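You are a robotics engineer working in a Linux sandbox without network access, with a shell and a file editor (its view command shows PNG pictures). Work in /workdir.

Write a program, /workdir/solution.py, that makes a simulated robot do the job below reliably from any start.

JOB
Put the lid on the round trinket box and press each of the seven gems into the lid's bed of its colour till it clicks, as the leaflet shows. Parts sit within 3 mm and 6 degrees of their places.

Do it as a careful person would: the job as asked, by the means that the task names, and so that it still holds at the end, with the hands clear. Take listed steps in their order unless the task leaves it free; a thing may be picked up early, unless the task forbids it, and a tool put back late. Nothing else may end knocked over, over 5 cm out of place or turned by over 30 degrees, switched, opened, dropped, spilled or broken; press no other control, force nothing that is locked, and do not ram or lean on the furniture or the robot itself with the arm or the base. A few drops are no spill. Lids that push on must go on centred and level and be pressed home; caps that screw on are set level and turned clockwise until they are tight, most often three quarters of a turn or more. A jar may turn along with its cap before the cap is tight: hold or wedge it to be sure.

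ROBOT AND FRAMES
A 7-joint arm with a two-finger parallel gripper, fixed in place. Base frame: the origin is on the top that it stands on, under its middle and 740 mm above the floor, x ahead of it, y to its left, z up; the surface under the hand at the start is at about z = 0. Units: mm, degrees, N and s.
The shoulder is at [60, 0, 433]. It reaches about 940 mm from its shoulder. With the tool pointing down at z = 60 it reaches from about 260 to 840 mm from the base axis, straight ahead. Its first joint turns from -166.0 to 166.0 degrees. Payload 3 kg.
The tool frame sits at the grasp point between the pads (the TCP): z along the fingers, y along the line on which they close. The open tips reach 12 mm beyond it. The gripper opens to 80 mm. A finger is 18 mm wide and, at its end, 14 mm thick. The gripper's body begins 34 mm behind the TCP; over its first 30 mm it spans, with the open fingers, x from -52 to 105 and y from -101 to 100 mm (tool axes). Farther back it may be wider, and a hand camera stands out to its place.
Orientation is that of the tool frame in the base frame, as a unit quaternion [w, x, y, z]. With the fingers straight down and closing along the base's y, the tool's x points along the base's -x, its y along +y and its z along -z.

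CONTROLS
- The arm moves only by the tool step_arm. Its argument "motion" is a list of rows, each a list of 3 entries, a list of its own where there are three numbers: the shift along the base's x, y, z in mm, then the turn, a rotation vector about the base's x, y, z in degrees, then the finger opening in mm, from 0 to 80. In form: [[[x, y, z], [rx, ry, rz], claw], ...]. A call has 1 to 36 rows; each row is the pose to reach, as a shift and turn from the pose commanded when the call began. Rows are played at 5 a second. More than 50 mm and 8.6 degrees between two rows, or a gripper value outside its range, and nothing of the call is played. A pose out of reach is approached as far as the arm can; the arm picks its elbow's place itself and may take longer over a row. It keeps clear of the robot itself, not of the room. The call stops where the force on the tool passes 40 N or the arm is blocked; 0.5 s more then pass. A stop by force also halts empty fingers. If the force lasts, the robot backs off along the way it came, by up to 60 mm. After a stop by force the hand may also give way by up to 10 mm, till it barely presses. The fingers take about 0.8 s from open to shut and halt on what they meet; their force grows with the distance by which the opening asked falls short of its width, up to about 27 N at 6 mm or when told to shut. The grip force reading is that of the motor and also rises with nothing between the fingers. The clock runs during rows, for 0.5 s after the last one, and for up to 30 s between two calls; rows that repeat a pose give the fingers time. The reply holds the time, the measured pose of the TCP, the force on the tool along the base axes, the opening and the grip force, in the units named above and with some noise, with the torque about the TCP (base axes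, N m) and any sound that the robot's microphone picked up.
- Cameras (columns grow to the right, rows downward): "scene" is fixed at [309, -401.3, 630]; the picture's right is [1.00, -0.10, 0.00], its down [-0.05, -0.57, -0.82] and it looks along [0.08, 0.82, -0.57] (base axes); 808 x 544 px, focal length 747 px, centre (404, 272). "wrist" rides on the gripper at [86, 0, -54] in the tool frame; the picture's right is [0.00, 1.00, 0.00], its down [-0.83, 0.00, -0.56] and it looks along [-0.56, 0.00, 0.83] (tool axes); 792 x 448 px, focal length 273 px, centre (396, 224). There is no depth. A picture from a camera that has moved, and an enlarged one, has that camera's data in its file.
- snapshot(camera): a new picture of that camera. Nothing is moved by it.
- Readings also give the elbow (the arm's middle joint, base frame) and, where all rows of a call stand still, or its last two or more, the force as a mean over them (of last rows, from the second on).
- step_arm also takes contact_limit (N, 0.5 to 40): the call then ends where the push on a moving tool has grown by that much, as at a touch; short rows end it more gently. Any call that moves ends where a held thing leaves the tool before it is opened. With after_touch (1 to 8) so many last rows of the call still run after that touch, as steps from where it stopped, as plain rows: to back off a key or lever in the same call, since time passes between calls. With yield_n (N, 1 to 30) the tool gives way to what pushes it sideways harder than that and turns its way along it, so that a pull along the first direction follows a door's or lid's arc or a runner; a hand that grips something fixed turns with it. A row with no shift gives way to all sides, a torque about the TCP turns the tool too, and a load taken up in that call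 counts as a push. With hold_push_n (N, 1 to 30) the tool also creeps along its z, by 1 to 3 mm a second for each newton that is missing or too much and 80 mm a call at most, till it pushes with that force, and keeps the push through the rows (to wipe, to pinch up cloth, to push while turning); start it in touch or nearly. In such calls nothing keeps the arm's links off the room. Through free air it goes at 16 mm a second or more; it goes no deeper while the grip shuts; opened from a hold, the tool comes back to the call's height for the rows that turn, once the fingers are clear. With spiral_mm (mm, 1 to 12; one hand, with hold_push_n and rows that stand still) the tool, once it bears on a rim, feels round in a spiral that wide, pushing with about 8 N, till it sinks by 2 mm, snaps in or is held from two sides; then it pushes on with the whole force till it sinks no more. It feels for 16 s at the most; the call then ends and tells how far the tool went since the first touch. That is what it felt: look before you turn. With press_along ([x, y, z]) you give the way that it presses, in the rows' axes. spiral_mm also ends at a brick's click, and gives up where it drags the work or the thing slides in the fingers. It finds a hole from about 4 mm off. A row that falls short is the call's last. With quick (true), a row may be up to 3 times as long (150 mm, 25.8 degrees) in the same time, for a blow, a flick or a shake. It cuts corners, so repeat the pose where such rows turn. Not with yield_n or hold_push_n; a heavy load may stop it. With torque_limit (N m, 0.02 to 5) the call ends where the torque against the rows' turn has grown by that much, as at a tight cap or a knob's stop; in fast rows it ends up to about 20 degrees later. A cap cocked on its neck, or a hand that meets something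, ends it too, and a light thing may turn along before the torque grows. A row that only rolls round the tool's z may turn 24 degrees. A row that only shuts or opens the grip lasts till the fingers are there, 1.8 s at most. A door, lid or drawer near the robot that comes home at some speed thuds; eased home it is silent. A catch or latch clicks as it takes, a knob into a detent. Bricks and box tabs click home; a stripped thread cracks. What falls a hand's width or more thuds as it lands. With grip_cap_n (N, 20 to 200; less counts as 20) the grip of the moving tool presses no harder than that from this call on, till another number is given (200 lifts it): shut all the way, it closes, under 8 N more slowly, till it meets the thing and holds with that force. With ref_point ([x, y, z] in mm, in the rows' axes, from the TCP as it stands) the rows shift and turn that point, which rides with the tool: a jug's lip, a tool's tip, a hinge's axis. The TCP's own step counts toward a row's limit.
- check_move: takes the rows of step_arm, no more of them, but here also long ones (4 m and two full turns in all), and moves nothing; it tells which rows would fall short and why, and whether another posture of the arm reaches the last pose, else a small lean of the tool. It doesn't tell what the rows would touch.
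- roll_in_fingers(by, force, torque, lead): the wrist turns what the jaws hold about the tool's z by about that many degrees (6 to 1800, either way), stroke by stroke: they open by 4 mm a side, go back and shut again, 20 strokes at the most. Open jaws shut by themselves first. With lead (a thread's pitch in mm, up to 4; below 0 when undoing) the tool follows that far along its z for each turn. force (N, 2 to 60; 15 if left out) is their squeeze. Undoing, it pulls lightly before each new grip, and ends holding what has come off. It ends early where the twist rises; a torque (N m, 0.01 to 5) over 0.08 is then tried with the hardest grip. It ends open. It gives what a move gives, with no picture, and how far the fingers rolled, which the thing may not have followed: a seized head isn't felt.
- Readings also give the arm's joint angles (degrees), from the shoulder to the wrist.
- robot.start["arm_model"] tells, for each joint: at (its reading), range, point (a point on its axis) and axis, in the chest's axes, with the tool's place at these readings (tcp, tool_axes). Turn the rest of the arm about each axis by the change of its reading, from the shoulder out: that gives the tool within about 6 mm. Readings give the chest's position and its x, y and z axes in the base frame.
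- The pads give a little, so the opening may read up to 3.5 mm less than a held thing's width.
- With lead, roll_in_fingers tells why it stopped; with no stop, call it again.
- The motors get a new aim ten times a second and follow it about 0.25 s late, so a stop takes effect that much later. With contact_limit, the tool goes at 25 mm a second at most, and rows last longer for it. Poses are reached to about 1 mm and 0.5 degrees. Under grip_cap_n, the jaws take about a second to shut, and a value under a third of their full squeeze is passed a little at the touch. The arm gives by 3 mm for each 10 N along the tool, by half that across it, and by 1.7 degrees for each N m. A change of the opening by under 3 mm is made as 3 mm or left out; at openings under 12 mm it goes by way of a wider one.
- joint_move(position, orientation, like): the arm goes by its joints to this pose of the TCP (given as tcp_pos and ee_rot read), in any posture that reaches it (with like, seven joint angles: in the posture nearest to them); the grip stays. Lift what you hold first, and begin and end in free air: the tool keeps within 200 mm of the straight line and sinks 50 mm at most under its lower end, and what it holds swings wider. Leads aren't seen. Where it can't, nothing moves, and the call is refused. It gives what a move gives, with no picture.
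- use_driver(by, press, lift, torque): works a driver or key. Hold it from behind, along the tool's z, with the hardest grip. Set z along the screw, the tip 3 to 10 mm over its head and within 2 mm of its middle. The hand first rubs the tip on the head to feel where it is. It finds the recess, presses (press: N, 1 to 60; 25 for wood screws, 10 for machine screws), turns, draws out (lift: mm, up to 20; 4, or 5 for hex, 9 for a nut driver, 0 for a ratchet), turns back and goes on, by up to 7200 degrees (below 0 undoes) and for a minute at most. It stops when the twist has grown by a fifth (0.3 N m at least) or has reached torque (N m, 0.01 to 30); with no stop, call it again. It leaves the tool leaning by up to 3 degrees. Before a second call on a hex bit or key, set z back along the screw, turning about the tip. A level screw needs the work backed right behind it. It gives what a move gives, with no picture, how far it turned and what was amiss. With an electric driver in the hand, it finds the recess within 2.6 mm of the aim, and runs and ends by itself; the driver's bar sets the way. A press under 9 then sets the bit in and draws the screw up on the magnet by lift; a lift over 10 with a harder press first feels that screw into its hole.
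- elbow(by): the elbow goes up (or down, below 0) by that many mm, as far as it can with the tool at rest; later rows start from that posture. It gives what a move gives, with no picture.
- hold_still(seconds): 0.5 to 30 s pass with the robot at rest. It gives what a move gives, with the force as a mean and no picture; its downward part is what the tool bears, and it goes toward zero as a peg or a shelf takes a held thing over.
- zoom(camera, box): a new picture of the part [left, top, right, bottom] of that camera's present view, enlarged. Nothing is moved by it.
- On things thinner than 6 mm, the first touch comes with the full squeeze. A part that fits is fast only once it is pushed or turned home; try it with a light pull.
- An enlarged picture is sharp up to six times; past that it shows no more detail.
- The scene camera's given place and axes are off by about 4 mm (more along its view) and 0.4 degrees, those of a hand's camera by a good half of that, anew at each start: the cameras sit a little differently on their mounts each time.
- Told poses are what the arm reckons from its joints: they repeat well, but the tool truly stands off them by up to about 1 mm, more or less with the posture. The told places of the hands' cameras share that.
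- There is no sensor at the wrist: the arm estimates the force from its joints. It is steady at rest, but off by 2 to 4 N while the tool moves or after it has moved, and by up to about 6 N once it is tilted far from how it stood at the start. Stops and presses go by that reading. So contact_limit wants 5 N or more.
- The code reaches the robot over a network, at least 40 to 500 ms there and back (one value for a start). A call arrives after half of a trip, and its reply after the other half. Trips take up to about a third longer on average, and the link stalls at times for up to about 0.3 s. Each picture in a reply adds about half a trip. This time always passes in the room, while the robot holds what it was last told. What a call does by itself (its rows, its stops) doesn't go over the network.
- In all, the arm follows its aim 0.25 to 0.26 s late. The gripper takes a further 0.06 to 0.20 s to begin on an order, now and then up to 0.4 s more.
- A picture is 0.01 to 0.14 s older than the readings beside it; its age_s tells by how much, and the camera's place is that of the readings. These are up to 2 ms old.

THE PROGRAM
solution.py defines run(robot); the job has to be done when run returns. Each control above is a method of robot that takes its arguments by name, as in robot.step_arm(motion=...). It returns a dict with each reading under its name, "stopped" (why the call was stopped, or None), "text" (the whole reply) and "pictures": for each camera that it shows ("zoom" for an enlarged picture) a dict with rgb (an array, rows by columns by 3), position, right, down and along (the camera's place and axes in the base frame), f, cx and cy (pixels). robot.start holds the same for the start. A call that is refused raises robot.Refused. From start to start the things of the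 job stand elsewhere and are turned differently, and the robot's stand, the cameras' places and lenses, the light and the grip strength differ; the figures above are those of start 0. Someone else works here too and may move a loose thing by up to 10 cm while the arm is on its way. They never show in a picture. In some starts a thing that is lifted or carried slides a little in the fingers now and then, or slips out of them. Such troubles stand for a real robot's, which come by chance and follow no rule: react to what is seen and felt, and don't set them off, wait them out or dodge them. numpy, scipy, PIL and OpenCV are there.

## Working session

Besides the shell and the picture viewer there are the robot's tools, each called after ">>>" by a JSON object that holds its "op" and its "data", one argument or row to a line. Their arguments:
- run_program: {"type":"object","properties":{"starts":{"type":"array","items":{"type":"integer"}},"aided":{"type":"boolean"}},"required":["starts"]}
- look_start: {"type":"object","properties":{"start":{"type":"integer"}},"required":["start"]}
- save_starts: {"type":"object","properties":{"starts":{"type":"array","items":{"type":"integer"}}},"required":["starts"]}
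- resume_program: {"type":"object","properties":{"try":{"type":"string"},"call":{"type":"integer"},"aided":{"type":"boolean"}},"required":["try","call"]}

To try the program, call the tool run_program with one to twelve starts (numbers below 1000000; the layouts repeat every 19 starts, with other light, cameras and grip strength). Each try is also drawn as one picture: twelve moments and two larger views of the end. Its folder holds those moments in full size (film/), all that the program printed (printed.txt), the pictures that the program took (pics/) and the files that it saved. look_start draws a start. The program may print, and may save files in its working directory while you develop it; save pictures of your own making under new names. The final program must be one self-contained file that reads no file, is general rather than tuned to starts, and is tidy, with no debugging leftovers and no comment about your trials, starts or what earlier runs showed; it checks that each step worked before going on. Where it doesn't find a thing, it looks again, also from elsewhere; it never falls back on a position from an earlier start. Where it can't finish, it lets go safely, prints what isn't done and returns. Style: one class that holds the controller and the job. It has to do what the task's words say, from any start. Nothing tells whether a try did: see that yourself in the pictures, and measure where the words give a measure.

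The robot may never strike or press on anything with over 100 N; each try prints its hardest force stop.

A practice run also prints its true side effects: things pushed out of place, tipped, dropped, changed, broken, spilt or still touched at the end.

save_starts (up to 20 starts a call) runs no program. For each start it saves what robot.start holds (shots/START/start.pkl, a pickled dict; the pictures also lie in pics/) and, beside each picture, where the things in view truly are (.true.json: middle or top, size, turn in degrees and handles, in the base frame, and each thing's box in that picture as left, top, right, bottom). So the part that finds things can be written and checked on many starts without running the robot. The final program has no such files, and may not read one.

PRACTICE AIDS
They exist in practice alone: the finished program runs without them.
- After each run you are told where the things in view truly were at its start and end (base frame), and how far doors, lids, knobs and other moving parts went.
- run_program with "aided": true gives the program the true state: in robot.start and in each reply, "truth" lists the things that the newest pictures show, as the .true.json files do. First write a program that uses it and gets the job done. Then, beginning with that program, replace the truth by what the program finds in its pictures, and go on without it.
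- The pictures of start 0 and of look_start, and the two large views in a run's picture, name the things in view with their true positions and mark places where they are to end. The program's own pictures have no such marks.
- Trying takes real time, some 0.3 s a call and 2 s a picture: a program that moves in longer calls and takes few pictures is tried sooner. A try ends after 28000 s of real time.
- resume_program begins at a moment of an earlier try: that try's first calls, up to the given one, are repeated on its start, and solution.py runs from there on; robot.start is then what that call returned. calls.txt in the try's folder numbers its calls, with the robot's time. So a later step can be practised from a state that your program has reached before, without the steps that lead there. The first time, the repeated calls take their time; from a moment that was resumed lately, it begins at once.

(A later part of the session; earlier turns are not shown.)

```bash
cd /workdir && sed -n 1,420p solution.py
```

```text
"""Put the lid on the trinket box and press the seven gems into their beds.

Poses are 4 x 4 matrices in the base frame; lengths are in mm and angles in degrees.
"""
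import itertools
from functools import partial

import cv2
import numpy as np
from scipy.spatial import ConvexHull
from scipy.spatial.transform import Rotation

UP = np.array([0.0, 0.0, 1.0])


def unit(v):
    v = np.asarray(v, float)
    return v / np.maximum(np.linalg.norm(v, axis=-1, keepdims=True), 1e-9)


def dot(a, b):
    return (a * b).sum(-1)


def wrap(angle):
    return (angle + 180.0) % 360.0 - 180.0


def bearing(v):
    return np.degrees(np.arctan2(v[..., 1], v[..., 0]))


def heading(angle):
    a = np.radians(angle)
    return np.stack([np.cos(a), np.sin(a), np.zeros_like(a)], -1)


def angle_between(a, b):
    return np.degrees(np.arccos(np.clip(dot(unit(a), unit(b)), -1, 1)))


def turn(rotvec):
    return Rotation.from_rotvec(rotvec, degrees=True).as_matrix()


def rotvec_of(matrix):
    return Rotation.from_matrix(matrix[..., :3, :3]).as_rotvec(degrees=True)


def swing(a, b):
    """Rotation vector of the shortest turn from direction a to direction b."""
    return unit(np.cross(a, b)) * angle_between(a, b)[..., None]


def pose(position=(0, 0, 0), rotation=np.eye(3)):
    position, rotation = np.asarray(position, float), np.asarray(rotation)[..., :3, :3]
    out = np.zeros(np.broadcast_shapes(position.shape[:-1], rotation.shape[:-2]) + (4, 4))
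    out[..., :3, :3], out[..., :3, 3], out[..., 3, 3] = rotation, position, 1.0
    return out


def level_pose(x, y, z, yaw):
    return pose([x, y, z], turn(UP * yaw))


def shifted(frame, shift):
    return pose(frame[..., :3, 3] + shift, frame)


def nudged(frame, step):
    """The frame shifted by step[:3] and turned about its own origin by step[3:]."""
    return pose(frame[:3, 3] + step[:3], turn(step[3:]) @ frame[:3, :3])


def apply(frame, points):
    return np.asarray(points, float) @ np.swapaxes(frame[..., :3, :3], -1, -2) + (
        frame[..., None, :3, 3] if frame.ndim > 2 else frame[:3, 3])


def inverse(frame):
    return np.linalg.inv(frame)


def tool_axes(yaw, pitch=0.0, roll=0.0):
    """Fingers down and the hand camera toward yaw; a positive pitch lifts the camera."""
    angles = np.stack(np.broadcast_arrays(yaw, -np.asarray(pitch), 180.0 + np.asarray(roll)), -1)
    return Rotation.from_euler("ZYX", angles, degrees=True).as_matrix()


def grid(*axes):
    return np.stack(np.meshgrid(*axes, indexing="ij"), -1).reshape(-1, len(axes)).astype(float)


def ring(radius, z, count, phase=0.0):
    return radius * heading(phase + np.arange(count) * 360.0 / count) + UP * z


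def at_height(outline, z):
    return np.c_[outline[:, :2], np.full(len(outline), float(z))]


def along_edges(starts, ends, spacing):
    """Points spread along line segments, with the segments' directions."""
    counts = np.maximum(1, np.round(np.linalg.norm(ends - starts, axis=1) / spacing)).astype(int)
    index = np.repeat(np.arange(len(starts)), counts)
    share = np.concatenate([(np.arange(n) + 0.5) / n for n in counts])[:, None]
    return starts[index] + share * (ends - starts)[index], unit(ends - starts)[index]


def along_outline(outline, spacing):
    return along_edges(outline, np.roll(outline, -1, 0), spacing)


# The robot: shoulder axis, stand, and the hand as boxes (low corner, high corner) in the tool frame.
SHOULDER = np.array([60.0, 0.0, 433.0])
UPPER_ARM, FOREARM, FOREARM_KINK, WRIST_LINK, TOOL_LENGTH = 326.6, 392.8, 12.1, 88.0, 207.0
BULGE_OFFSET, BULGE_RADIUS = 80.0, 80.0
STAND = np.array([[-200, -130, 70], [146, 214, 100]], float)
FINGERTIP, PAD_GIVE = 12.0, 1.0
PADS = pose(UP * (FINGERTIP - 3))
FINGER_BOXES = np.array([[[-9, 0, -6], [9, 14, FINGERTIP]], [[-10.5, 5, -34], [10.5, 27, -6]]], float)
BODY_BOXES = np.array([[[-32, -103, -126], [32, 103, -34]], [[68, -17, -80], [105, 17, -34]],
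                       [[32, -10, -100], [90, 10, -60]], [[-52, -19, -105], [-32, 19, -41]],
                       [[-80, -80, -280], [80, 80, -105]]], float)
# The ways in which the hand may lean when it lets a gem go, as (pitch, roll).
LEANS = grid(np.arange(-20, 51, 5), np.arange(-12, 13, 6))


def hand_boxes(opening):
    """The four boxes of the fingers, then those of the hand's body."""
    right = FINGER_BOXES + [0, opening / 2, 0]
    return np.concatenate([right, np.sort(right * [1, -1, 1], axis=1), BODY_BOXES])


def gap_between(a, b):
    return np.linalg.norm((a - b)[:3, 3])


# Colours as (log red/green, log green/blue), with grey at the origin.
WOOD = np.array([0.19, 0.36])
HUES = {"red": 0, "orange": 52, "yellow": 82, "green": 141, "blue": -116, "purple": -55, "pink": -20}
ORDER = ["yellow", "orange", "red", "purple", "blue", "green", "pink"]


def drop_outline(margin):
    """A teardrop seen from above: the middle of its round end at the origin, its tip along +y."""
    corners = np.vstack([ring(8.5, 0, 12, 150)[:9], [[2.05, 15.87, 0], [0, 17.95, 0], [-2.05, 15.87, 0]]])
    normals = unit(np.cross(np.roll(corners, -1, 0) - corners, UP))
    before = np.roll(normals, 1, 0)
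    return corners + margin * (normals + before) / (1 + (normals * before).sum(1, keepdims=True))


def round_outline(margin):
    return ring(8.5 + margin, 0, 16)


def hold(closing, approach, point, depth, width, cost, sink=0.0):
    """A way to hold a thing: the tool's pose in its frame, with the fingertips so deep past a point."""
    axes = np.stack([np.cross(closing, approach), closing, approach], -1)
    return {"tool": pose(point + (depth - FINGERTIP) * approach, axes),
            "width": width, "cost": cost, "sink": sink, "seats": False}


def holds_all_round(closing, point, width, cost):
    """Holds on a gem's wall from all sides, or on its base and crown."""
    first = heading(0.0) if closing[2] else -UP
    return [hold(closing, turn(closing * lean) @ first, np.array(point), depth, width, cost + extra)
            for lean in range(0, 360, 10) for depth, extra in ((4.0, 0), (2.0, 8))]


def seating_holds(closing):
    """Holds from straight above that leave the setting's foot free to enter its bed."""
    return [dict(hold(closing, -UP, UP * height, 0.0, GEM_WIDTH, extra), seats=True)
            for height, extra in ((6.0, 0), (7.5, 25))]


def low_holds(side):
    """Holds on the two ends of a teardrop that lies on a flat side, with the fingertips on the ground."""
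    along = np.cross(side, UP) * -np.sign(side[0])
    return [hold(way * along, turn(unit(np.cross(UP, side)) * lean) @ side,
                 3.9 * along + (7.3 - 9 * abs(np.sin(np.radians(lean)))) * side + (6 - 0.2 * lean) * UP,
                 0.0, 24.8, 25, 1.4)
            for way in (1, -1) for lean in range(-20, 21, 5)]


def gem_shape(outline, middle, facets, sides, closings, more_holds):
    """A gem is a coloured stone on a gold setting; its frame lies in the setting's base."""
    setting = np.vstack([outline(-1.0), at_height(outline(0), 1.0), at_height(outline(0), GIRDLE)])
    stone = np.vstack([at_height(outline(-0.7), GIRDLE)] + facets)
    wall = along_outline(outline(0), 4)[0]
    holds = list(more_holds)
    for way in (UP, -UP):
        holds += holds_all_round(way, (0, 0.4 * middle[1], GEM_HEIGHT / 2), GEM_HEIGHT, 5)
    for way in heading(closings):
        holds += seating_holds(way) + holds_all_round(way, (0, 0, 7), GEM_WIDTH, 0)
    return {"outline": outline, "middle": np.array(middle), "setting": setting, "stone": stone, "sides": sides,
            "holds": holds, "skin": np.vstack([setting, stone, at_height(wall, 1.0), at_height(wall, GIRDLE)])}


GIRDLE, GEM_HEIGHT, GEM_WIDTH = 11.0, 15.5, 16.5
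FLAT_SIDES = heading(np.array([24.6, 155.4]))
DROP_FACETS = [scale * drop_outline(-0.7) + [0, 4.75 * (1 - scale), z]
               for scale, z in ((0.88, 13.65), (0.52, GEM_HEIGHT))]
END_HOLDS = ([h for side in FLAT_SIDES for h in low_holds(side)]
             + [h for way in heading(np.array([90.0, -90.0])) for h in holds_all_round(way, (0, 4.75, 7), 26.4, 25)])
DROP = gem_shape(drop_outline, (0, 4.75, 7.5), DROP_FACETS, FLAT_SIDES, np.array([15, -15, 165, -165]), END_HOLDS)
ROUND = gem_shape(round_outline, (0, 0, 7.5), [ring(7.05, 13.65, 8), ring(4.25, GEM_HEIGHT, 8)],
                  ring(1, 0, 72), np.arange(0.0, 360.0, 15.0), [])

# The lid's frame lies in the middle of its top face, with the red bed along +y.
LID_RADIUS, LID_HEIGHT, LID_SEATED, LID_PLAY = 66.0, 17.5, 60.5, 1.0
KNOB_RADIUS, KNOB_HEIGHT = 14.0, 21.5
BED_RADIUS, BED_DEPTH, BED_PLAY = 47.0, 4.0, 0.4
BEDS = {name: level_pose(*(BED_RADIUS * heading(90.0 - 60 * i))[:2], -BED_DEPTH, 180.0 - 60 * i)
        for i, name in enumerate(["red", "orange", "yellow", "green", "blue", "purple"])}
BEDS["pink"] = pose(UP * (KNOB_HEIGHT - BED_DEPTH))
LID_HOLDS = [hold(way, turn(lean * way) @ -UP, (4.0 + lean / 6) * UP, 0.0, 2 * KNOB_RADIUS, lean / 6)
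             for lean in (0, 12, 24) for way in ring(1, 0, 36)]
LID_BODY = np.vstack([ring(LID_RADIUS, z, 36) for z in (0, -LID_HEIGHT)])
BOX_RADII, BOX_HEIGHT = (57.65, 66.0), 50.0
BOARD = np.array([80.0, 90.0, 6.0])


def board_border(margin, z, spacing=30):
    corners = at_height((BOARD + margin) * [[1, 1, 0], [-1, 1, 0], [-1, -1, 0], [1, -1, 0]], z)
    return along_outline(corners, spacing)[0]


# The leaning leaflet's frame lies in the middle of its lower edge; these ways lead across it and up it.
LEAFLET_AXES = unit([[1, 0, 0], [0, 158, 265]])


def leaflet_points(across, up):
    return grid(across, up) @ LEAFLET_AXES


# Points on the things that the hand has to keep clear of.
ROBOT_POINTS = np.vstack([grid(np.linspace(*STAND[:, 0], 30), np.linspace(*STAND[:, 1], 30), STAND[:, 2])]
                         + [ring(85, z, 24) + SHOULDER * [1, 1, 0] for z in range(110, 500, 25)])
BOX_POINTS = np.vstack([ring(BOX_RADII[1], z, 60) for z in (5, 20, 35, BOX_HEIGHT)]
                       + [ring(r, BOX_HEIGHT, 24) for r in (20, 45)])
LID_POINTS = np.vstack([ring(r, 0, int(r)) for r in (22, 33, 44, 55, LID_RADIUS)] + [ring(LID_RADIUS, -10, 60)]
                       + [ring(KNOB_RADIUS, z, 16) for z in (10, KNOB_HEIGHT)])
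LEAFLET_POINTS = np.vstack([leaflet_points(np.linspace(-210, 210, 71), np.arange(0, 40, 6)),
                            leaflet_points(np.linspace(-210, 210, 29), np.linspace(45, 310, 19))])
LEAFLET_MARGINS = np.minimum(LEAFLET_POINTS[:, 2] / 16 - 1, 12)

# What each thing looks like from afar: (kind of surface, points in its frame, weight).
LOOKS = {
    "box": [("white", ring(62, BOX_HEIGHT, 16), 0.5), ("pink", np.vstack([ring(18, 6, 6), ring(4, 6, 2)]), 0.5)],
    "lid": [("white", np.vstack([ring(45, 0, 6), ring(62, 0, 6, 30)]), 0.3)]
           + [(name, apply(bed, [[0, 0 if name == "pink" else 2, 2]]), 0.1) for name, bed in BEDS.items()],
    "board": [("grey", board_border(-5, BOARD[2]), 0.6), ("wood", board_border(3, BOARD[2]), 0.4)],
    "leaflet": [("paper", leaflet_points(np.linspace(-203, 203, 9), [7, 60, 130]), 0.6),
                ("wood", leaflet_points(np.linspace(-203, 203, 9), [-7]), 0.25),
                ("wood", leaflet_points([-218, 218], [10, 50, 90]), 0.15)]}


def attitudes(count):
    """Rotations spread evenly: so many ways for the z axis, each with 36 turns about it."""
    k = grid(np.arange(count), np.arange(36))
    angles = np.c_[137.508 * k[:, 0], np.degrees(np.arccos(1 - 2 * k[:, 0] / (count - 1))), 10 * k[:, 1]]
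    return Rotation.from_euler("ZYZ", angles, degrees=True).as_matrix()


ATTITUDES = attitudes(360)


def shape_of(colour):
    return ROUND if colour == "pink" else DROP


def flat_hull(points, eye):
    """Indices of the points that outline a convex body seen from the eye, and a test for its shadow."""
    axes = turn(swing(UP, points.mean(0) - eye + 1e-6))

    def flat(p):
        local = (p - eye) @ axes
        return local[:, :2] / local[:, 2:]

    hull = ConvexHull(flat(points))
    return hull.vertices, lambda p: (flat(p) @ hull.equations[:, :2].T + hull.equations[:, 2]).max(1) < 0.001


def gem_edges(shape, eye):
    front, back = (shape["stone"], shape["setting"]) if eye[2] > GIRDLE else (shape["setting"], shape["stone"])
    order, hides = flat_hull(front, eye)
    near, far = along_outline(front[order], 0.8), along_outline(back[flat_hull(back, eye)[0]], 0.8)
    seen = ~hides(far[0])
    return np.vstack([near[0], far[0][seen]]), np.vstack([near[1], far[1][seen]])


def box_edges(eye):
    rims = [along_outline(ring(radius, BOX_HEIGHT, 120), 9) for radius in BOX_RADII]
    return [np.vstack(part) for part in zip(*rims)]


def seated_edges(colour, eye):
    """The edges of what shows of a gem that sits in its bed."""
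    shape = shape_of(colour)
    return gem_edges(dict(shape, setting=np.maximum(shape["setting"], [-np.inf, -np.inf, BED_DEPTH])), eye)


def lid_edges(eye, seated):
    """The lid's far rim, the seated gems and the borders of the coloured floors of the empty beds."""
    points, tangents = along_outline(ring(LID_RADIUS, 0, 120), 9)
    far = dot(points, eye - points) < 0
    parts = [(points[far], tangents[far])]
    behind_knob = flat_hull(np.vstack([ring(KNOB_RADIUS + 3, z, 12) for z in (0, KNOB_HEIGHT + 2)]), eye)[1]
    for name, bed in BEDS.items():
        if name in seated:
            points, tangents = seated_edges(name, apply(inverse(bed), eye))
            points, tangents = apply(bed, points[::2]), tangents[::2] @ bed[:3, :3].T
        else:
            points, tangents = along_outline(apply(bed, shape_of(name)["outline"](BED_PLAY)), 1.5)
            points = points + UP * BED_DEPTH * (dot(np.cross(tangents, UP), eye - points)[:, None] > 0)
        seen = ~behind_knob(points) | (name == "pink")
        parts.append((points[seen], tangents[seen]))
    return [np.vstack(part) for part in zip(*parts)]


class JewelBox:
    def __init__(self, robot):
        self.robot = robot
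        self.opening = 80.0
        self.sounds = []
        self.take_reading(robot.start)
        self.lens = robot.start["pictures"]["wrist"]
        self.told_mount = inverse(self.tool) @ self.told_camera(self.lens)
        self.mount_error = np.eye(4)
        self.cast = np.zeros(2)
        self.overviews = []
        self.box = self.lid = self.leaflet = self.row = self.box_home = None
        self.boards = []
        self.gems = {}
        self.guesses = {}
        self.unknown = []
        self.seated = []
        self.lid_pressed = False
        self.load = None
        self.failed_grasps = []
        self.doubted = None

    # ---------------------------------------------------------------- the arm

    def take_reading(self, reply):
        self.reading = reply
        w, x, y, z = reply["ee_rot"]
        self.tool = pose(reply["tcp_pos"], Rotation.from_quat([x, y, z, w]).as_matrix())
        self.sounds += [str(reply["heard"])] if reply.get("heard") else []
        return reply

    def play(self, poses, rest=1, **options):
        """Run through closely spaced poses; False if the arm stopped on the way."""
        start, poses = self.tool, list(poses)
        while poses:
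            part, poses = poses[:21], poses[21:]
            rows = [[(p[:3, 3] - start[:3, 3]).tolist(), rotvec_of(p @ inverse(start)).tolist(), self.opening]
                    for p in part + part[-1:] * (0 if poses else rest)]
            reply = self.take_reading(self.robot.step_arm(motion=rows, **options))
            if reply["stopped"] or "out of reach" in reply["text"]:
                return False
            start = part[-1]
        return True

    def move(self, goal, step=20.0, rest=1, **options):
        """Go straight to a pose, so many mm a row."""
        shift, spin = goal[:3, 3] - self.tool[:3, 3], rotvec_of(goal @ inverse(self.tool))
        count = int(max(1, np.ceil(np.linalg.norm(shift) / step), np.ceil(np.linalg.norm(spin) / 6)))
        poses = [nudged(self.tool, np.r_[shift, spin] * (i + 1) / count) for i in range(count)]
        return self.play(poses, rest, **options)

    def feel(self, goal, step=2.0):
        """Creep to a pose; True if something was touched on the way."""
        self.move(goal, step, 1, contact_limit=7)
        return bool(self.reading["stopped"])

    def push(self, force, **options):
        self.play([self.tool] * 8, 0, hold_push_n=force, **options)

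    def press(self, *forces):
        """Push ever harder, up to a click."""
        for force in forces:
            if not self.clicked():
                self.push(force)

    def clicked(self):
        return any("snap" in sound or "click" in sound for sound in self.sounds)

    def grip(self, opening):
        self.opening = float(opening)
        return self.play([self.tool] * 3, 0)

    def holding(self):
        return self.opening == 0 and self.reading["grip_width"] > 8

    @staticmethod
    def polar(frame):
        """Azimuth and radius about the shoulder, height, wrist twist and lean of tool poses."""
        offset = frame[..., :3, 3] - SHOULDER
        lean = swing(-UP, frame[..., :3, 2])
        upright = np.einsum("...ji,...j->...i", turn(lean), frame[..., :3, 0])
        azimuth = bearing(offset)
        return np.stack([azimuth, np.hypot(offset[..., 0], offset[..., 1]), frame[..., 2, 3],
                         wrap(bearing(upright) - azimuth - 225.0), lean[..., 0], lean[..., 1]], -1)

    def arc(self, start, goal, step):
        """Poses round the shoulder that never turn the wrist through its dead angle."""
        a, b = self.polar(start), self.polar(goal)
        d = b - a
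        length = np.linalg.norm([np.radians(d[0]) * max(a[1], b[1]), d[1], d[2]])
        count = int(max(1, np.ceil(length / step), np.ceil(np.linalg.norm([d[0] + d[3], d[4], d[5]]) / 7.0)))
        q = a + d * np.linspace(0, 1, count + 1)[1:, None]
        places = SHOULDER * [1, 1, 0] + heading(q[:, 0]) * q[:, 1:2] + UP * q[:, 2:3]
        return list(pose(places, turn(np.c_[q[:, 4:], np.zeros(count)]) @ tool_axes(q[:, 0] + q[:, 3] + 225.0)))

    def strain(self, frames):
        """How awkward tool poses are for the arm: 0 if easy, infinite if out of reach."""
        axis = frames[..., None, :3, 2]
        flange = frames[..., None, :3, 3] - TOOL_LENGTH * axis - SHOULDER
```

```bash
cd /workdir && sed -n 420,860p solution.py
```

```text
        flange = frames[..., None, :3, 3] - TOOL_LENGTH * axis - SHOULDER
        ahead = unit(np.cross(axis, np.cross(UP, flange)))
        offsets = np.arange(-60.0, 61.0, 10.0)
        link = ahead * heading(offsets)[:, :1] + np.cross(ahead, axis) * heading(offsets)[:, 1:2]
        pin, wrist = np.cross(link, axis), flange - WRIST_LINK * link
        span, line, across = np.linalg.norm(wrist, axis=-1), unit(wrist), unit(np.cross(UP, wrist))
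        down = np.cross(across, line)
        bend = np.arccos(np.clip((span ** 2 + FOREARM ** 2 - UPPER_ARM ** 2) / (2 * FOREARM * span), -1, 1))
        bend += np.radians(FOREARM_KINK)
        needed = -dot(line, pin) / np.tan(bend) / np.hypot(dot(down, pin), dot(across, pin))
        elbow = np.arcsin(np.clip(needed, -1, 1)) - np.arctan2(dot(down, pin), dot(across, pin))
        forearm = (np.cos(bend)[..., None] * line
                   + np.sin(bend)[..., None] * (np.cos(elbow)[..., None] * down + np.sin(elbow)[..., None] * across))
        nod = np.degrees(np.arctan2(dot(np.cross(forearm, axis), pin), dot(forearm, axis)))
        twist = self.polar(frames)[..., 3:4]
        roll = np.maximum(np.abs(twist), np.abs(twist - offsets))
        excess = np.maximum(np.broadcast_arrays(
            (260 - span) / 52, (span - 660) / 46, (np.abs(np.degrees(elbow)) - 15) / 30, (-14 - nod) / 15,
            (roll - 90) / 60, np.abs(needed) * 10 - 9, np.abs(offsets) / 120), 0)
        return np.where(excess.max(0) < 1, excess.sum(0), np.inf).min(-1)

    def eased(self, frame):
        """The pose, moved toward or away from the shoulder if the arm reaches it more easily there."""
        shifts = np.arange(-160.0, 161.0, 10.0)
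        options = shifted(frame, np.outer(shifts, unit((frame[:3, 3] - SHOULDER) * [1, 1, 0])))
        return options[np.argmin(np.minimum(self.strain(options), 9) + np.abs(shifts) / 150)]

    # ---------------------------------------------------------------- keeping clear of things

    def obstacles(self, ignore):
        """Points on all that is known to stand about, and the room to be left round each."""
        things = [(ROBOT_POINTS, 8.0)] + [(spot[None], 16.0) for spot in self.unknown]
        for name, frame, points, margin in (("box", self.box, BOX_POINTS, 1.0), ("lid", self.lid, LID_POINTS, 1.0),
                                            ("leaflet", self.leaflet, LEAFLET_POINTS, LEAFLET_MARGINS)):
            if frame is not None and name not in ignore:
                things.append((apply(frame, points), margin))
        placed = {colour: self.lid @ BEDS[colour] for colour in self.seated}
        things += [(apply(frame, shape_of(colour)["skin"]), 0.5)
                   for colour, frame in {**self.gems, **placed}.items() if colour not in ignore]
        return np.vstack([p for p, _ in things]), np.concatenate([np.full(len(p), m) for p, m in things])

    def ground(self, points):
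        """Height of the table, the board or the closed box under the points."""
        height = np.zeros(np.shape(points)[:-1])
        for board in self.boards:
            local = (points - board[:3, 3]) @ board[:3, :3]
            height[np.all(np.abs(local[..., :2]) < BOARD[:2] + 2, -1)] = BOARD[2]
        if self.lid_is_on():
            height[np.linalg.norm((points - self.lid[:3, 3])[..., :2], axis=-1) < LID_RADIUS] = self.lid[2, 3]
        return height

    def wrist_room(self, frames):
        """Room between the leaflet and the bulge on the left side of the wrist."""
        if self.leaflet is None:
            return np.inf
        axis = frames[:, :3, 2]
        flange = frames[:, :3, 3] - TOOL_LENGTH * axis
        ahead = unit(np.cross(axis, np.cross(UP, flange - SHOULDER)))
        bulge = apply(inverse(self.leaflet), flange - WRIST_LINK * ahead + BULGE_OFFSET * np.cross(ahead, axis))
        nearest = np.clip(bulge @ LEAFLET_AXES.T, [-210, 0], [210, 310]) @ LEAFLET_AXES
        return np.linalg.norm(bulge - nearest, axis=1) - BULGE_RADIUS

    def clearance(self, frames, opening, ignore=()):
        """Room left round the wrist, the hand and what it carries, at each pose."""
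        frames, boxes = np.asarray(frames), hand_boxes(opening)
        extra = np.where(np.arange(len(boxes)) < 4, 0.0, 2.0)
        if self.load is not None:
            boxes, extra = np.concatenate([boxes, [[self.load.min(0), self.load.max(0)]]]), np.r_[extra, 0.0]
        tips = grid([-9, 0, 9], [-opening / 2 - 7, opening / 2 + 7], [FINGERTIP])
        world = apply(frames, np.vstack([grid(*box.T) for box in boxes] + [tips]))
        room = (world[..., 2] - self.ground(world) - np.r_[np.repeat(extra, 8), np.zeros(6)]).min(1)
        room = np.minimum(room, self.wrist_room(frames))
        points, margins = self.obstacles(ignore)
        for first in range(0, len(frames), 32):
            part = slice(first, first + 32)
            for i, box in enumerate(boxes):
                corners = world[part, 8 * i:8 * i + 8].reshape(-1, 3)
                near = np.all((points > corners.min(0) - 30) & (points < corners.max(0) + 30), 1)
                if near.any():
                    out = np.abs(apply(inverse(frames[part]), points[near]) - box.mean(0)) - (box[1] - box[0]) / 2
                    gap = np.linalg.norm(np.maximum(out, 0), axis=-1) + np.minimum(out.max(-1), 0)
                    room[part] = np.minimum(room[part], (gap - margins[near]).min(1) - extra[i])
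        return room

    def route(self, goal):
        """A clear way to the goal: up, across and down. With a load it keeps as low as it can."""
        width = self.reading["grip_width"] if self.holding() else max(self.opening, self.reading["grip_width"])
        need = min(8.0, self.clearance([self.tool, goal], width).min() - 0.5)
        lowest = max(self.tool[2, 3], goal[2, 3])
        far = np.linalg.norm((goal - self.tool)[:2, 3]) > 60
        for height in np.arange(max(lowest, 110) if far and not self.holding() else lowest, max(lowest, 420) + 1, 12):
            lifted = [self.eased(shifted(p, UP * (height - p[2, 3])))
                      for p in (self.tool, goal) if height > p[2, 3] + 1]
            stops = [self.tool] + lifted + [goal]
            legs = list(zip(stops, stops[1:]))
            if self.clearance([p for a, b in legs for p in self.arc(a, b, 8.0)], width).min() >= need:
                return [p for a, b in legs for p in self.arc(a, b, 22.0 if self.holding() else 40.0)]
        return None

    def raise_elbow(self):
        for _ in range(4):
            swing_before = abs(self.reading["joint angles"][2])
            if swing_before > 30:
                self.take_reading(self.robot.elbow(by=200))
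            if abs(self.reading["joint angles"][2]) > swing_before - 5:
                return

    def untwist(self):
        """Bring a wrist that has flipped over back to its usual posture, high up and away from the leaflet."""
        self.move(self.eased(shifted(self.tool, UP * max(0, 220 - self.tool[2, 3]))))
        azimuth = bearing(self.tool[:3, 3] - SHOULDER)
        if self.leaflet is not None:
            azimuth += 15 * np.sign(wrap(azimuth - bearing(self.leaflet[:3, 3] - SHOULDER)))
        orientation = np.roll(Rotation.from_matrix(tool_axes(azimuth + 225.0)).as_quat(), 1)
        place = SHOULDER * [1, 1, 0] + 460 * heading(azimuth) + 380 * UP
        try:
            self.take_reading(self.robot.joint_move(position=place.tolist(), orientation=orientation.tolist(),
                                                    like=[float(azimuth), 0, 0, 125, 0, 55, -45]))
        except self.robot.Refused as refusal:
            print("The wrist could not be turned back:", refusal)

    def travel(self, goal):
        """Go to a pose in free air; False if there is no way or the arm did not get there."""
        if abs(self.reading["joint angles"][4]) > 110 and self.tool[2, 3] > 60:
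            self.untwist()
        way = self.route(goal)
        if way is None:
            return False
        self.play(way, 2)
        if not self.holding() and goal[2, 3] > 60:
            self.raise_elbow()
        return gap_between(self.tool, goal) < 4 and np.linalg.norm(rotvec_of(goal @ inverse(self.tool))) < 2

    # ---------------------------------------------------------------- taking pictures

    @staticmethod
    def told_camera(picture):
        axes = np.array([picture["right"], picture["down"], picture["along"]], float).T
        return pose(picture["position"], Rotation.from_matrix(axes).as_matrix())

    def view_of(self, picture, at_load=False):
        """A hand camera picture with its place, and the bodies that block its view."""
        told = self.told_camera(picture)
        tool = told @ inverse(self.told_mount)
        half = self.reading["grip_width"] / 2
        blockers = [apply(tool, (grid(*(box + [[-1.5, 0.5, 0], [1.5, 2, 1]]).T) + [0, half, 0]) * [1, side, 1])
                    for box in FINGER_BOXES for side in (1, -1)]
        if self.load is not None and not at_load:
            blockers.append(apply(tool, self.load + 2 * unit(self.load - self.load.mean(0))))
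        return {"rgb": np.asarray(picture["rgb"]), "camera": told @ self.mount_error, "tool": tool,
                "f": picture["f"], "centre": np.array([picture["cx"], picture["cy"]]) - 0.5, "blockers": blockers}

    def hand_pixels(self, tools, points):
        """Where points would lie in the hand camera's plain picture."""
        local = apply(inverse(tools @ self.told_mount @ self.mount_error), points)
        return local[..., :2] / np.maximum(local[..., 2:], 1) * self.lens["f"] + [self.lens["cx"], self.lens["cy"]]

    def close_up(self, points, at_load=False):
        """An enlarged hand camera picture that holds the points."""
        size = np.array(self.lens["rgb"].shape[1::-1])
        pixels = self.hand_pixels(self.tool, points)
        half = size / 2 * np.clip((np.ptp(pixels, axis=0) / size).max(), 1 / 6, 1)
        middle = np.clip((pixels.min(0) + pixels.max(0)) / 2, half, size - half)
        box = np.round(np.r_[middle - half, middle + half]).astype(int).tolist()
        return self.view_of(self.robot.zoom(camera="wrist", box=box)["pictures"]["zoom"], at_load)

    @staticmethod
    def around(target, radius):
        return target + np.vstack([ring(radius, 0, 8), np.outer([1, -1], UP) * min(radius, 22)])

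    def look(self, target, radius, side, elevation, distance):
        """A close-up of the place round the target, from about the given side (0 is beyond it); or None."""
        q = grid([0, 20, -20, 40, -40, 65, -65], [0, 12, 24], [0, 25, -25, 50, -50], [0, 15, -12, 30], [1, 1.3])
        azimuth = bearing(target - SHOULDER) + side + q[:, 0]
        rise = np.radians(np.minimum(elevation + q[:, 1], 80))[:, None]
        eyes = target + distance * q[:, 4:] * (heading(azimuth) * np.cos(rise) + UP * np.sin(rise))
        axes = tool_axes(azimuth + q[:, 2], q[:, 3])
        tools = pose(eyes - axes @ self.told_mount[:3, 3], axes)
        pixels = self.hand_pixels(tools, self.around(target, radius))
        height, width = self.lens["rgb"].shape[:2]
        aside = np.abs(pixels[..., 0] - width / 2)
        seen = ((aside < width / 2 - 10) & (pixels[..., 1] > 8) & (pixels[..., 1] < height - 20)
                & ((pixels[..., 1] < 0.65 * height) | (aside < 0.12 * width))).all(1)
        cost = np.abs(q[:, :4]) @ [1, 1.5, 0.3, 0.6] + 60 * q[:, 4] + 60 * self.strain(tools)
        order = [i for i in np.argsort(cost) if seen[i] and cost[i] < np.inf and self.in_sight(eyes[i], target)]
        self.opening = 0.0 if self.holding() else 80.0
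        clear = (tools[i] for i in order if self.clearance(tools[i:i + 1], 80)[0] > 12)
        for tool in itertools.islice(clear, 3):
            if self.travel(tool):
                return self.close_up(self.around(target, radius))
        return None

    def in_sight(self, eye, target):
        """False if the box stands between the eye and a target beside it."""
        if self.box is None or target[2] > BOX_HEIGHT - 10:
            return True
        ray = np.linspace(target, eye, 60) - self.box[:3, 3]
        over_box = np.hypot(ray[:, 0], ray[:, 1]) < LID_RADIUS + 8
        return not np.any(over_box & (ray[:, 2] < LID_SEATED + 5) & (ray[:, 2] > 15))

    def looks(self, target, radius, distance, stations):
        """Close-ups from several (side, elevation) stations, the nearest end first."""
        here = wrap(self.polar(self.tool)[3] + 225.0 - 180.0) + 180.0
        stations = sorted(stations, reverse=bool(here > 225 or here < 45))
        views = [self.look(target, radius, side, elevation, distance) for side, elevation in stations]
        return [view for view in views if view is not None]

    # ---------------------------------------------------------------- reading pictures

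    @staticmethod
    def pixels(view, points):
        local = (points - view["camera"][:3, 3]) @ view["camera"][:3, :3]
        return local[..., :2] / np.maximum(local[..., 2:], 1.0) * view["f"] + view["centre"]

    @staticmethod
    def rays(view, pixels):
        local = np.c_[(pixels - view["centre"]) / view["f"], np.ones(len(pixels))]
        return unit(local @ view["camera"][:3, :3].T)

    def sample(self, view, image, points):
        """The image's values at rows of points; NaN outside it."""
        pixels = self.pixels(view, points).astype(np.float32)
        return cv2.remap(image, pixels, None, cv2.INTER_LINEAR, borderValue=[np.nan] * 4)

    def covered(self, view, bodies):
        """The pixels that convex bodies, each given by its corners, take up."""
        mask = np.zeros(view["rgb"].shape[:2], np.uint8)
        for corners in bodies:
            outline = np.clip(np.round(self.pixels(view, corners)), -20000, 20000).astype(np.int32)
            cv2.fillConvexPoly(mask, cv2.convexHull(outline), 1)
        return mask > 0

    def tones(self, view):
        """Log brightness and the two colour ratios of each pixel; NaN where the view is blocked."""
        if "tones" not in view:
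            logs = np.log(cv2.GaussianBlur(view["rgb"].astype(np.float32), (0, 0), 1.0) + 4)
            tones = np.dstack([logs[..., 1] - np.median(logs[..., 1]), -np.diff(logs, axis=2) - self.cast])
            tones[self.covered(view, view["blockers"])] = np.nan
            view["tones"] = tones.astype(np.float32)
        return view["tones"]

    def balance_white(self, views):
        """Find the camera's colour cast from the two commonest colours, wood and grey."""
        self.cast = np.zeros(2)
        colours = np.vstack([self.tones(dict(view))[::2, ::2, 1:].reshape(-1, 2) for view in views])
        counts = np.histogram2d(*colours[np.isfinite(colours[:, 0])].T, 120, [[-0.405, 0.795]] * 2)[0]
        counts = cv2.GaussianBlur(counts, (0, 0), 1.5)
        casts = grid(*[np.arange(-25, 26)] * 2).astype(int)
        grey, wood = (counts[tuple((casts + 40 + np.round(100 * colour).astype(int)).T)] for colour in (0 * WOOD, WOOD))
        self.cast = casts[np.argmax(wood * np.sqrt(grey))] / 100

    def likeness(self, view, kind):
        """How well each pixel suits a kind of surface, from 0 to 1."""
        if kind not in view:
            tones = self.tones(view)
            light, colour = tones[..., 0], tones[..., 1:]
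            strength = np.linalg.norm(colour, axis=2)
            warmth = colour @ WOOD / (WOOD @ WOOD)
            off = np.linalg.norm(colour - np.clip(warmth, 0, 1.55)[..., None] * WOOD, axis=2)
            if kind == "vivid":
                marks = [(off - 0.08) / 0.14]
            elif kind == "tinted":
                marks = [(strength - 0.3) / 0.24]
            elif kind == "wood":
                marks = [(warmth - 0.5) / 0.25, (0.2 - off) / 0.1]
            elif kind == "grey":
                marks = [(0.22 - strength) / 0.12, (0.45 - light) / 0.25]
            elif kind == "white":
                marks = [(0.3 - strength) / 0.12, (light + 0.1) / 0.3]
            elif kind == "paper":
                marks = [(0.3 - strength) / 0.12, (light + 0.9) / 0.4,
                         np.maximum((warmth - 0.05) / 0.1, (light + 0.25) / 0.15)]
            else:
                marks = [(off - 0.08) / 0.14, (22 - np.abs(wrap(bearing(colour) - HUES[kind]))) / 10]
            view[kind] = np.clip(np.min(marks, 0), 0, 1).astype(np.float32)
        return view[kind]

    def resemblance(self, name, frames, views):
        """How much the views look like the thing at each of the poses, from 0 to 1."""
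        score = np.zeros(len(frames))
        for (kind, points, weight), first in itertools.product(LOOKS[name], range(0, len(frames), 30000)):
            spots = apply(frames[first:first + 30000], points)
            marks = np.array([self.sample(view, self.likeness(view, kind), spots) for view in views])
            seen = np.isfinite(marks).sum((0, 2))
            score[first:first + 30000] += weight * (np.nansum(marks, (0, 2)) + 0.1) / (seen + 0.5)
        return score

    def search(self, name, views, middle, radius, step, yaws, avoid=()):
        """The level pose near the middle at which a thing shows best, and how well it shows."""
        places = grid(*[np.arange(-radius, radius + 1, step)] * 2, [0])
        places = middle + places[np.linalg.norm(places, axis=1) <= radius]
        for spot in avoid:
            places = places[np.linalg.norm((places - spot)[:, :2], axis=1) > 150]
        frames = pose(places[:, None], turn(np.outer(yaws, UP))).reshape(-1, 4, 4)
        best = frames[self.resemblance(name, frames, views).argmax()]
        return self.polish(name, views, best, [2 * step, 2 * step, 0, 0, 0, 2 * np.ptp(yaws[:2])])

    def polish(self, name, views, frame, spread):
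        """Move a pose to where the thing shows best; spread is how far it may be off along and about its axes."""
        nudges = np.random.default_rng(0).uniform(-1, 1, (6 ** np.count_nonzero(spread) + 800, 6)) * spread
        for size in (1.0, 0.65, 0.65, 0.3, 0.2):
            score = self.resemblance(name, frame @ pose(size * nudges[:, :3], turn(size * nudges[:, 3:])), views)
            weight = np.exp((score - score.max()) / 0.015)
            step = weight @ nudges / weight.sum() * size
            frame = frame @ pose(step[:3], turn(step[3:]))
        return frame, score.max()

    def find_edges(self, view, points, across, span, brightness):
        """How far across each model edge the picture's edge lies, and how clear it is."""
        offsets = np.linspace(-span, span, 29)
        pixel = np.linalg.norm(points - view["camera"][:3, 3], axis=1)[:, None] / view["f"]
        lines = (points[:, None] + (offsets + side * pixel)[..., None] * across[:, None] for side in (-1.5, 1.5))
        before, after = (self.sample(view, view["tones"], line) for line in lines)
        contrast = np.linalg.norm((after - before) * [brightness, 1, 1], axis=2)
        seen = np.isfinite(contrast).all(1)
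        contrast = np.nan_to_num(contrast)
        best = np.argmax(contrast * (1 - 0.5 * (offsets / span) ** 2), 1)
        near = (np.abs(np.arange(29) - best[:, None]) <= 2) * contrast ** 4 + 1e-12
        clearness = np.clip((contrast[np.arange(len(best)), best] - 0.03) / 0.07, 0, 1)
        return np.where(seen, near @ offsets / near.sum(1), np.nan), clearness

    def fit(self, edges, start, views, reach, freedom, axes=None, brightness=0.35, calibrate=False):
        """Pull a model's edges onto those in the views; gives its pose and the share that match.

        freedom tells how far the pose may be off, along and about the axes (by default the model's).
        Each camera may be off a little, too. With calibrate, the camera's mount is corrected.
        """
        axes, frame = start if axes is None else axes, start
        slack = np.r_[freedom[:3], np.radians(freedom[3:]), np.repeat([2.5, 0.005] if calibrate else [1e-4, 1e-6], 3),
                      np.full(3 * len(views), 0.4 if len(views) > 1 else 1e-4)]
        state = np.zeros(len(slack))
        for span in np.r_[reach, np.geomspace(reach, 0.7, 6), 0.7]:
            mount = pose(state[6:9], turn(np.degrees(state[9:12])))
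            table = []
            for i, view in enumerate(views):
                camera = shifted(view["camera"] @ mount, state[12 + 3 * i:15 + 3 * i])
                points, tangents = edges(apply(inverse(frame), camera[:3, 3]))
                points = apply(frame, points)
                across = unit(np.cross(points - camera[:3, 3], tangents @ frame[:3, :3].T))
                rows = np.zeros((len(points), len(state)))
                for column, sign, owner in ((0, 1, axes), (6, -1, camera), (12 + 3 * i, -1, np.eye(4))):
                    rows[:, column:column + 3] = sign * across @ owner[:3, :3]
                    if column < 12:
                        rows[:, column + 3:column + 6] = sign * np.cross(points - owner[:3, 3], across) @ owner[:3, :3]
                corrected = dict(view, tones=self.tones(view), camera=camera)
                gaps, clearness = self.find_edges(corrected, points, across, span, brightness)
                table.append(np.c_[rows, gaps, clearness][np.isfinite(gaps)])
            table = np.vstack(table)
            rows, gaps, clearness = table[:, :-2], table[:, -2], table[:, -1]
            if len(gaps) < 20:
                return start, 0.0
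            step = np.zeros(len(state))
            for scale in span * np.array([1, 0.5, 0.25, 0.25]):
                trust = 4.0 * clearness / (1 + ((gaps - rows @ step) / scale) ** 2) ** 2
                step = np.linalg.solve(rows.T @ (rows * trust[:, None]) + np.diag(slack ** -2.0),
                                       rows.T @ (gaps * trust) - state / slack ** 2)
            state += step
            frame = axes @ pose(state[:3], turn(np.degrees(state[3:6]))) @ inverse(axes) @ start
        share = np.mean(clearness * (np.abs(gaps - rows @ step) < 0.3))
        if calibrate and share > 0.8:
            self.mount_error = self.mount_error @ pose(state[6:9], turn(np.degrees(state[9:12])))
        return frame, share

    # ---------------------------------------------------------------- gems in pictures

    def gem_pixels(self, view, floors=False):
        """Pixels that may belong to a loose gem; with floors, those that suit the bed behind them count too."""
        on_lid = self.covered(view, [apply(self.lid, ring(LID_RADIUS - 1.5, 0, 36))])
        mask = np.where(on_lid, self.likeness(view, "tinted"), self.likeness(view, "vivid")) > 0.5
        hue = bearing(np.nan_to_num(self.tones(view)[..., 1:]))
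        for colour, bed in BEDS.items():
            full = colour in self.seated
            outline = shape_of(colour)["outline"](1.5)
            body = apply(self.lid @ bed, np.vstack([outline, outline + UP * (GEM_HEIGHT if full else BED_DEPTH)]))
            if full or not floors:
                mask &= ~(self.covered(view, [body]) & (full | (np.abs(wrap(hue - HUES[colour])) < 32)))
        return mask.astype(np.uint8)

    def gem_spots(self, views, middle, radius):
        """Places near the middle at which two views show something small and vivid."""
        count = int(radius) + 1
        cells = (middle * [1, 1, 0] + grid(*[np.linspace(-radius, radius, count)] * 2, [0])).reshape(count, count, 3)
        cells[..., 2] = self.ground(cells) + 9
        maps = []
        for view in views:
            patches = (self.sample(view, self.gem_pixels(view).astype(np.float32), cells) > 0.5).astype(np.uint8)
            _, labels, stats, _ = cv2.connectedComponentsWithStats(patches)
            small = patches * (stats[labels, cv2.CC_STAT_AREA] < 600)
            maps.append(cv2.GaussianBlur(small.astype(np.float32), (0, 0), 2.5))
        maps = np.sort(maps, axis=0)
        score = np.where(maps[-2] > 0.25, maps.mean(0), 0)
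        sheet = apply(inverse(self.leaflet), cells)
        score[(np.abs(sheet[..., 0]) < 215) & (sheet[..., 1] > 0)] = 0
        spots = []
        while score.max() > 0 and len(spots) < 14:
            spots.append(cells[np.unravel_index(score.argmax(), score.shape)])
            score[np.linalg.norm((cells - spots[-1])[..., :2], axis=2) < 19] = 0
        return spots

    def tangent_planes(self, views, place, floors):
        """Planes through each camera that touch the vivid patch at the place: normals and offsets."""
        normals, offsets = [], []
        for view in views:
            scale = view["f"] / np.linalg.norm(place - view["camera"][:3, 3])
            brush = cv2.getStructuringElement(cv2.MORPH_ELLIPSE, (int(0.5 * scale) * 2 + 1,) * 2)
            mask = cv2.morphologyEx(self.gem_pixels(view, floors), cv2.MORPH_CLOSE, brush)
            labels = cv2.connectedComponents(cv2.morphologyEx(mask, cv2.MORPH_OPEN, brush))[1]
            rows, columns = np.nonzero(labels)
            apart = np.linalg.norm(np.c_[columns, rows] - self.pixels(view, place), axis=1) / scale
            votes = np.bincount(labels[rows, columns], apart < 10, minlength=1)
            if votes.max() < 25 * scale ** 2:
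                continue
            patch = np.c_[columns, rows][(labels[rows, columns] == votes.argmax()) & (apart < 24)]
            rays = self.rays(view, cv2.convexHull(patch.astype(np.float32))[:, 0])
            middle = unit(rays.mean(0))
            sides = ring(1, 0, 24) @ turn(swing(UP, middle)).T
            planes = unit(sides - middle * (sides @ rays.T / (rays @ middle)).max(1, keepdims=True))
            normals.append(planes), offsets.append(planes @ view["camera"][:3, 3])
        return (np.vstack(normals), np.concatenate(offsets)) if len(normals) > 1 else None

    @staticmethod
    def fill_planes(shape, rotations, normals, offsets):
        """The places at which a gem, turned each way, best touches the planes, and its misfit there."""
        ways = (normals @ rotations).astype(np.float32).reshape(-1, 3)
        extent = np.full(len(ways), -np.inf, np.float32)
        for corner in np.vstack([shape["setting"], shape["stone"]]).astype(np.float32):
            np.maximum(extent, ways @ corner, out=extent)
        room = offsets - extent.reshape(len(rotations), -1)
        trust = np.ones_like(room)
        for _ in range(4):
            normal = (trust @ (normals[:, :, None] * normals[:, None]).reshape(-1, 9)).reshape(-1, 3, 3)
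            places = np.linalg.solve(normal + 1e-9 * np.eye(3), ((trust * room) @ normals)[..., None])[..., 0]
            misfit = 1 + ((room - places @ normals.T) / 0.8) ** 2
            trust = 1 / misfit
        return places, np.log(misfit).mean(1)

    def stone_colour(self, shape, frame, views):
        """The colour that a gem's stone shows (None if too little of it is in sight), and the share that does so."""
        hull = ConvexHull(shape["stone"])
        corners = shape["stone"][hull.simplices]
        spots = (np.array([[2, 1, 1], [1, 2, 1], [1, 1, 2]]) / 4) @ corners
```

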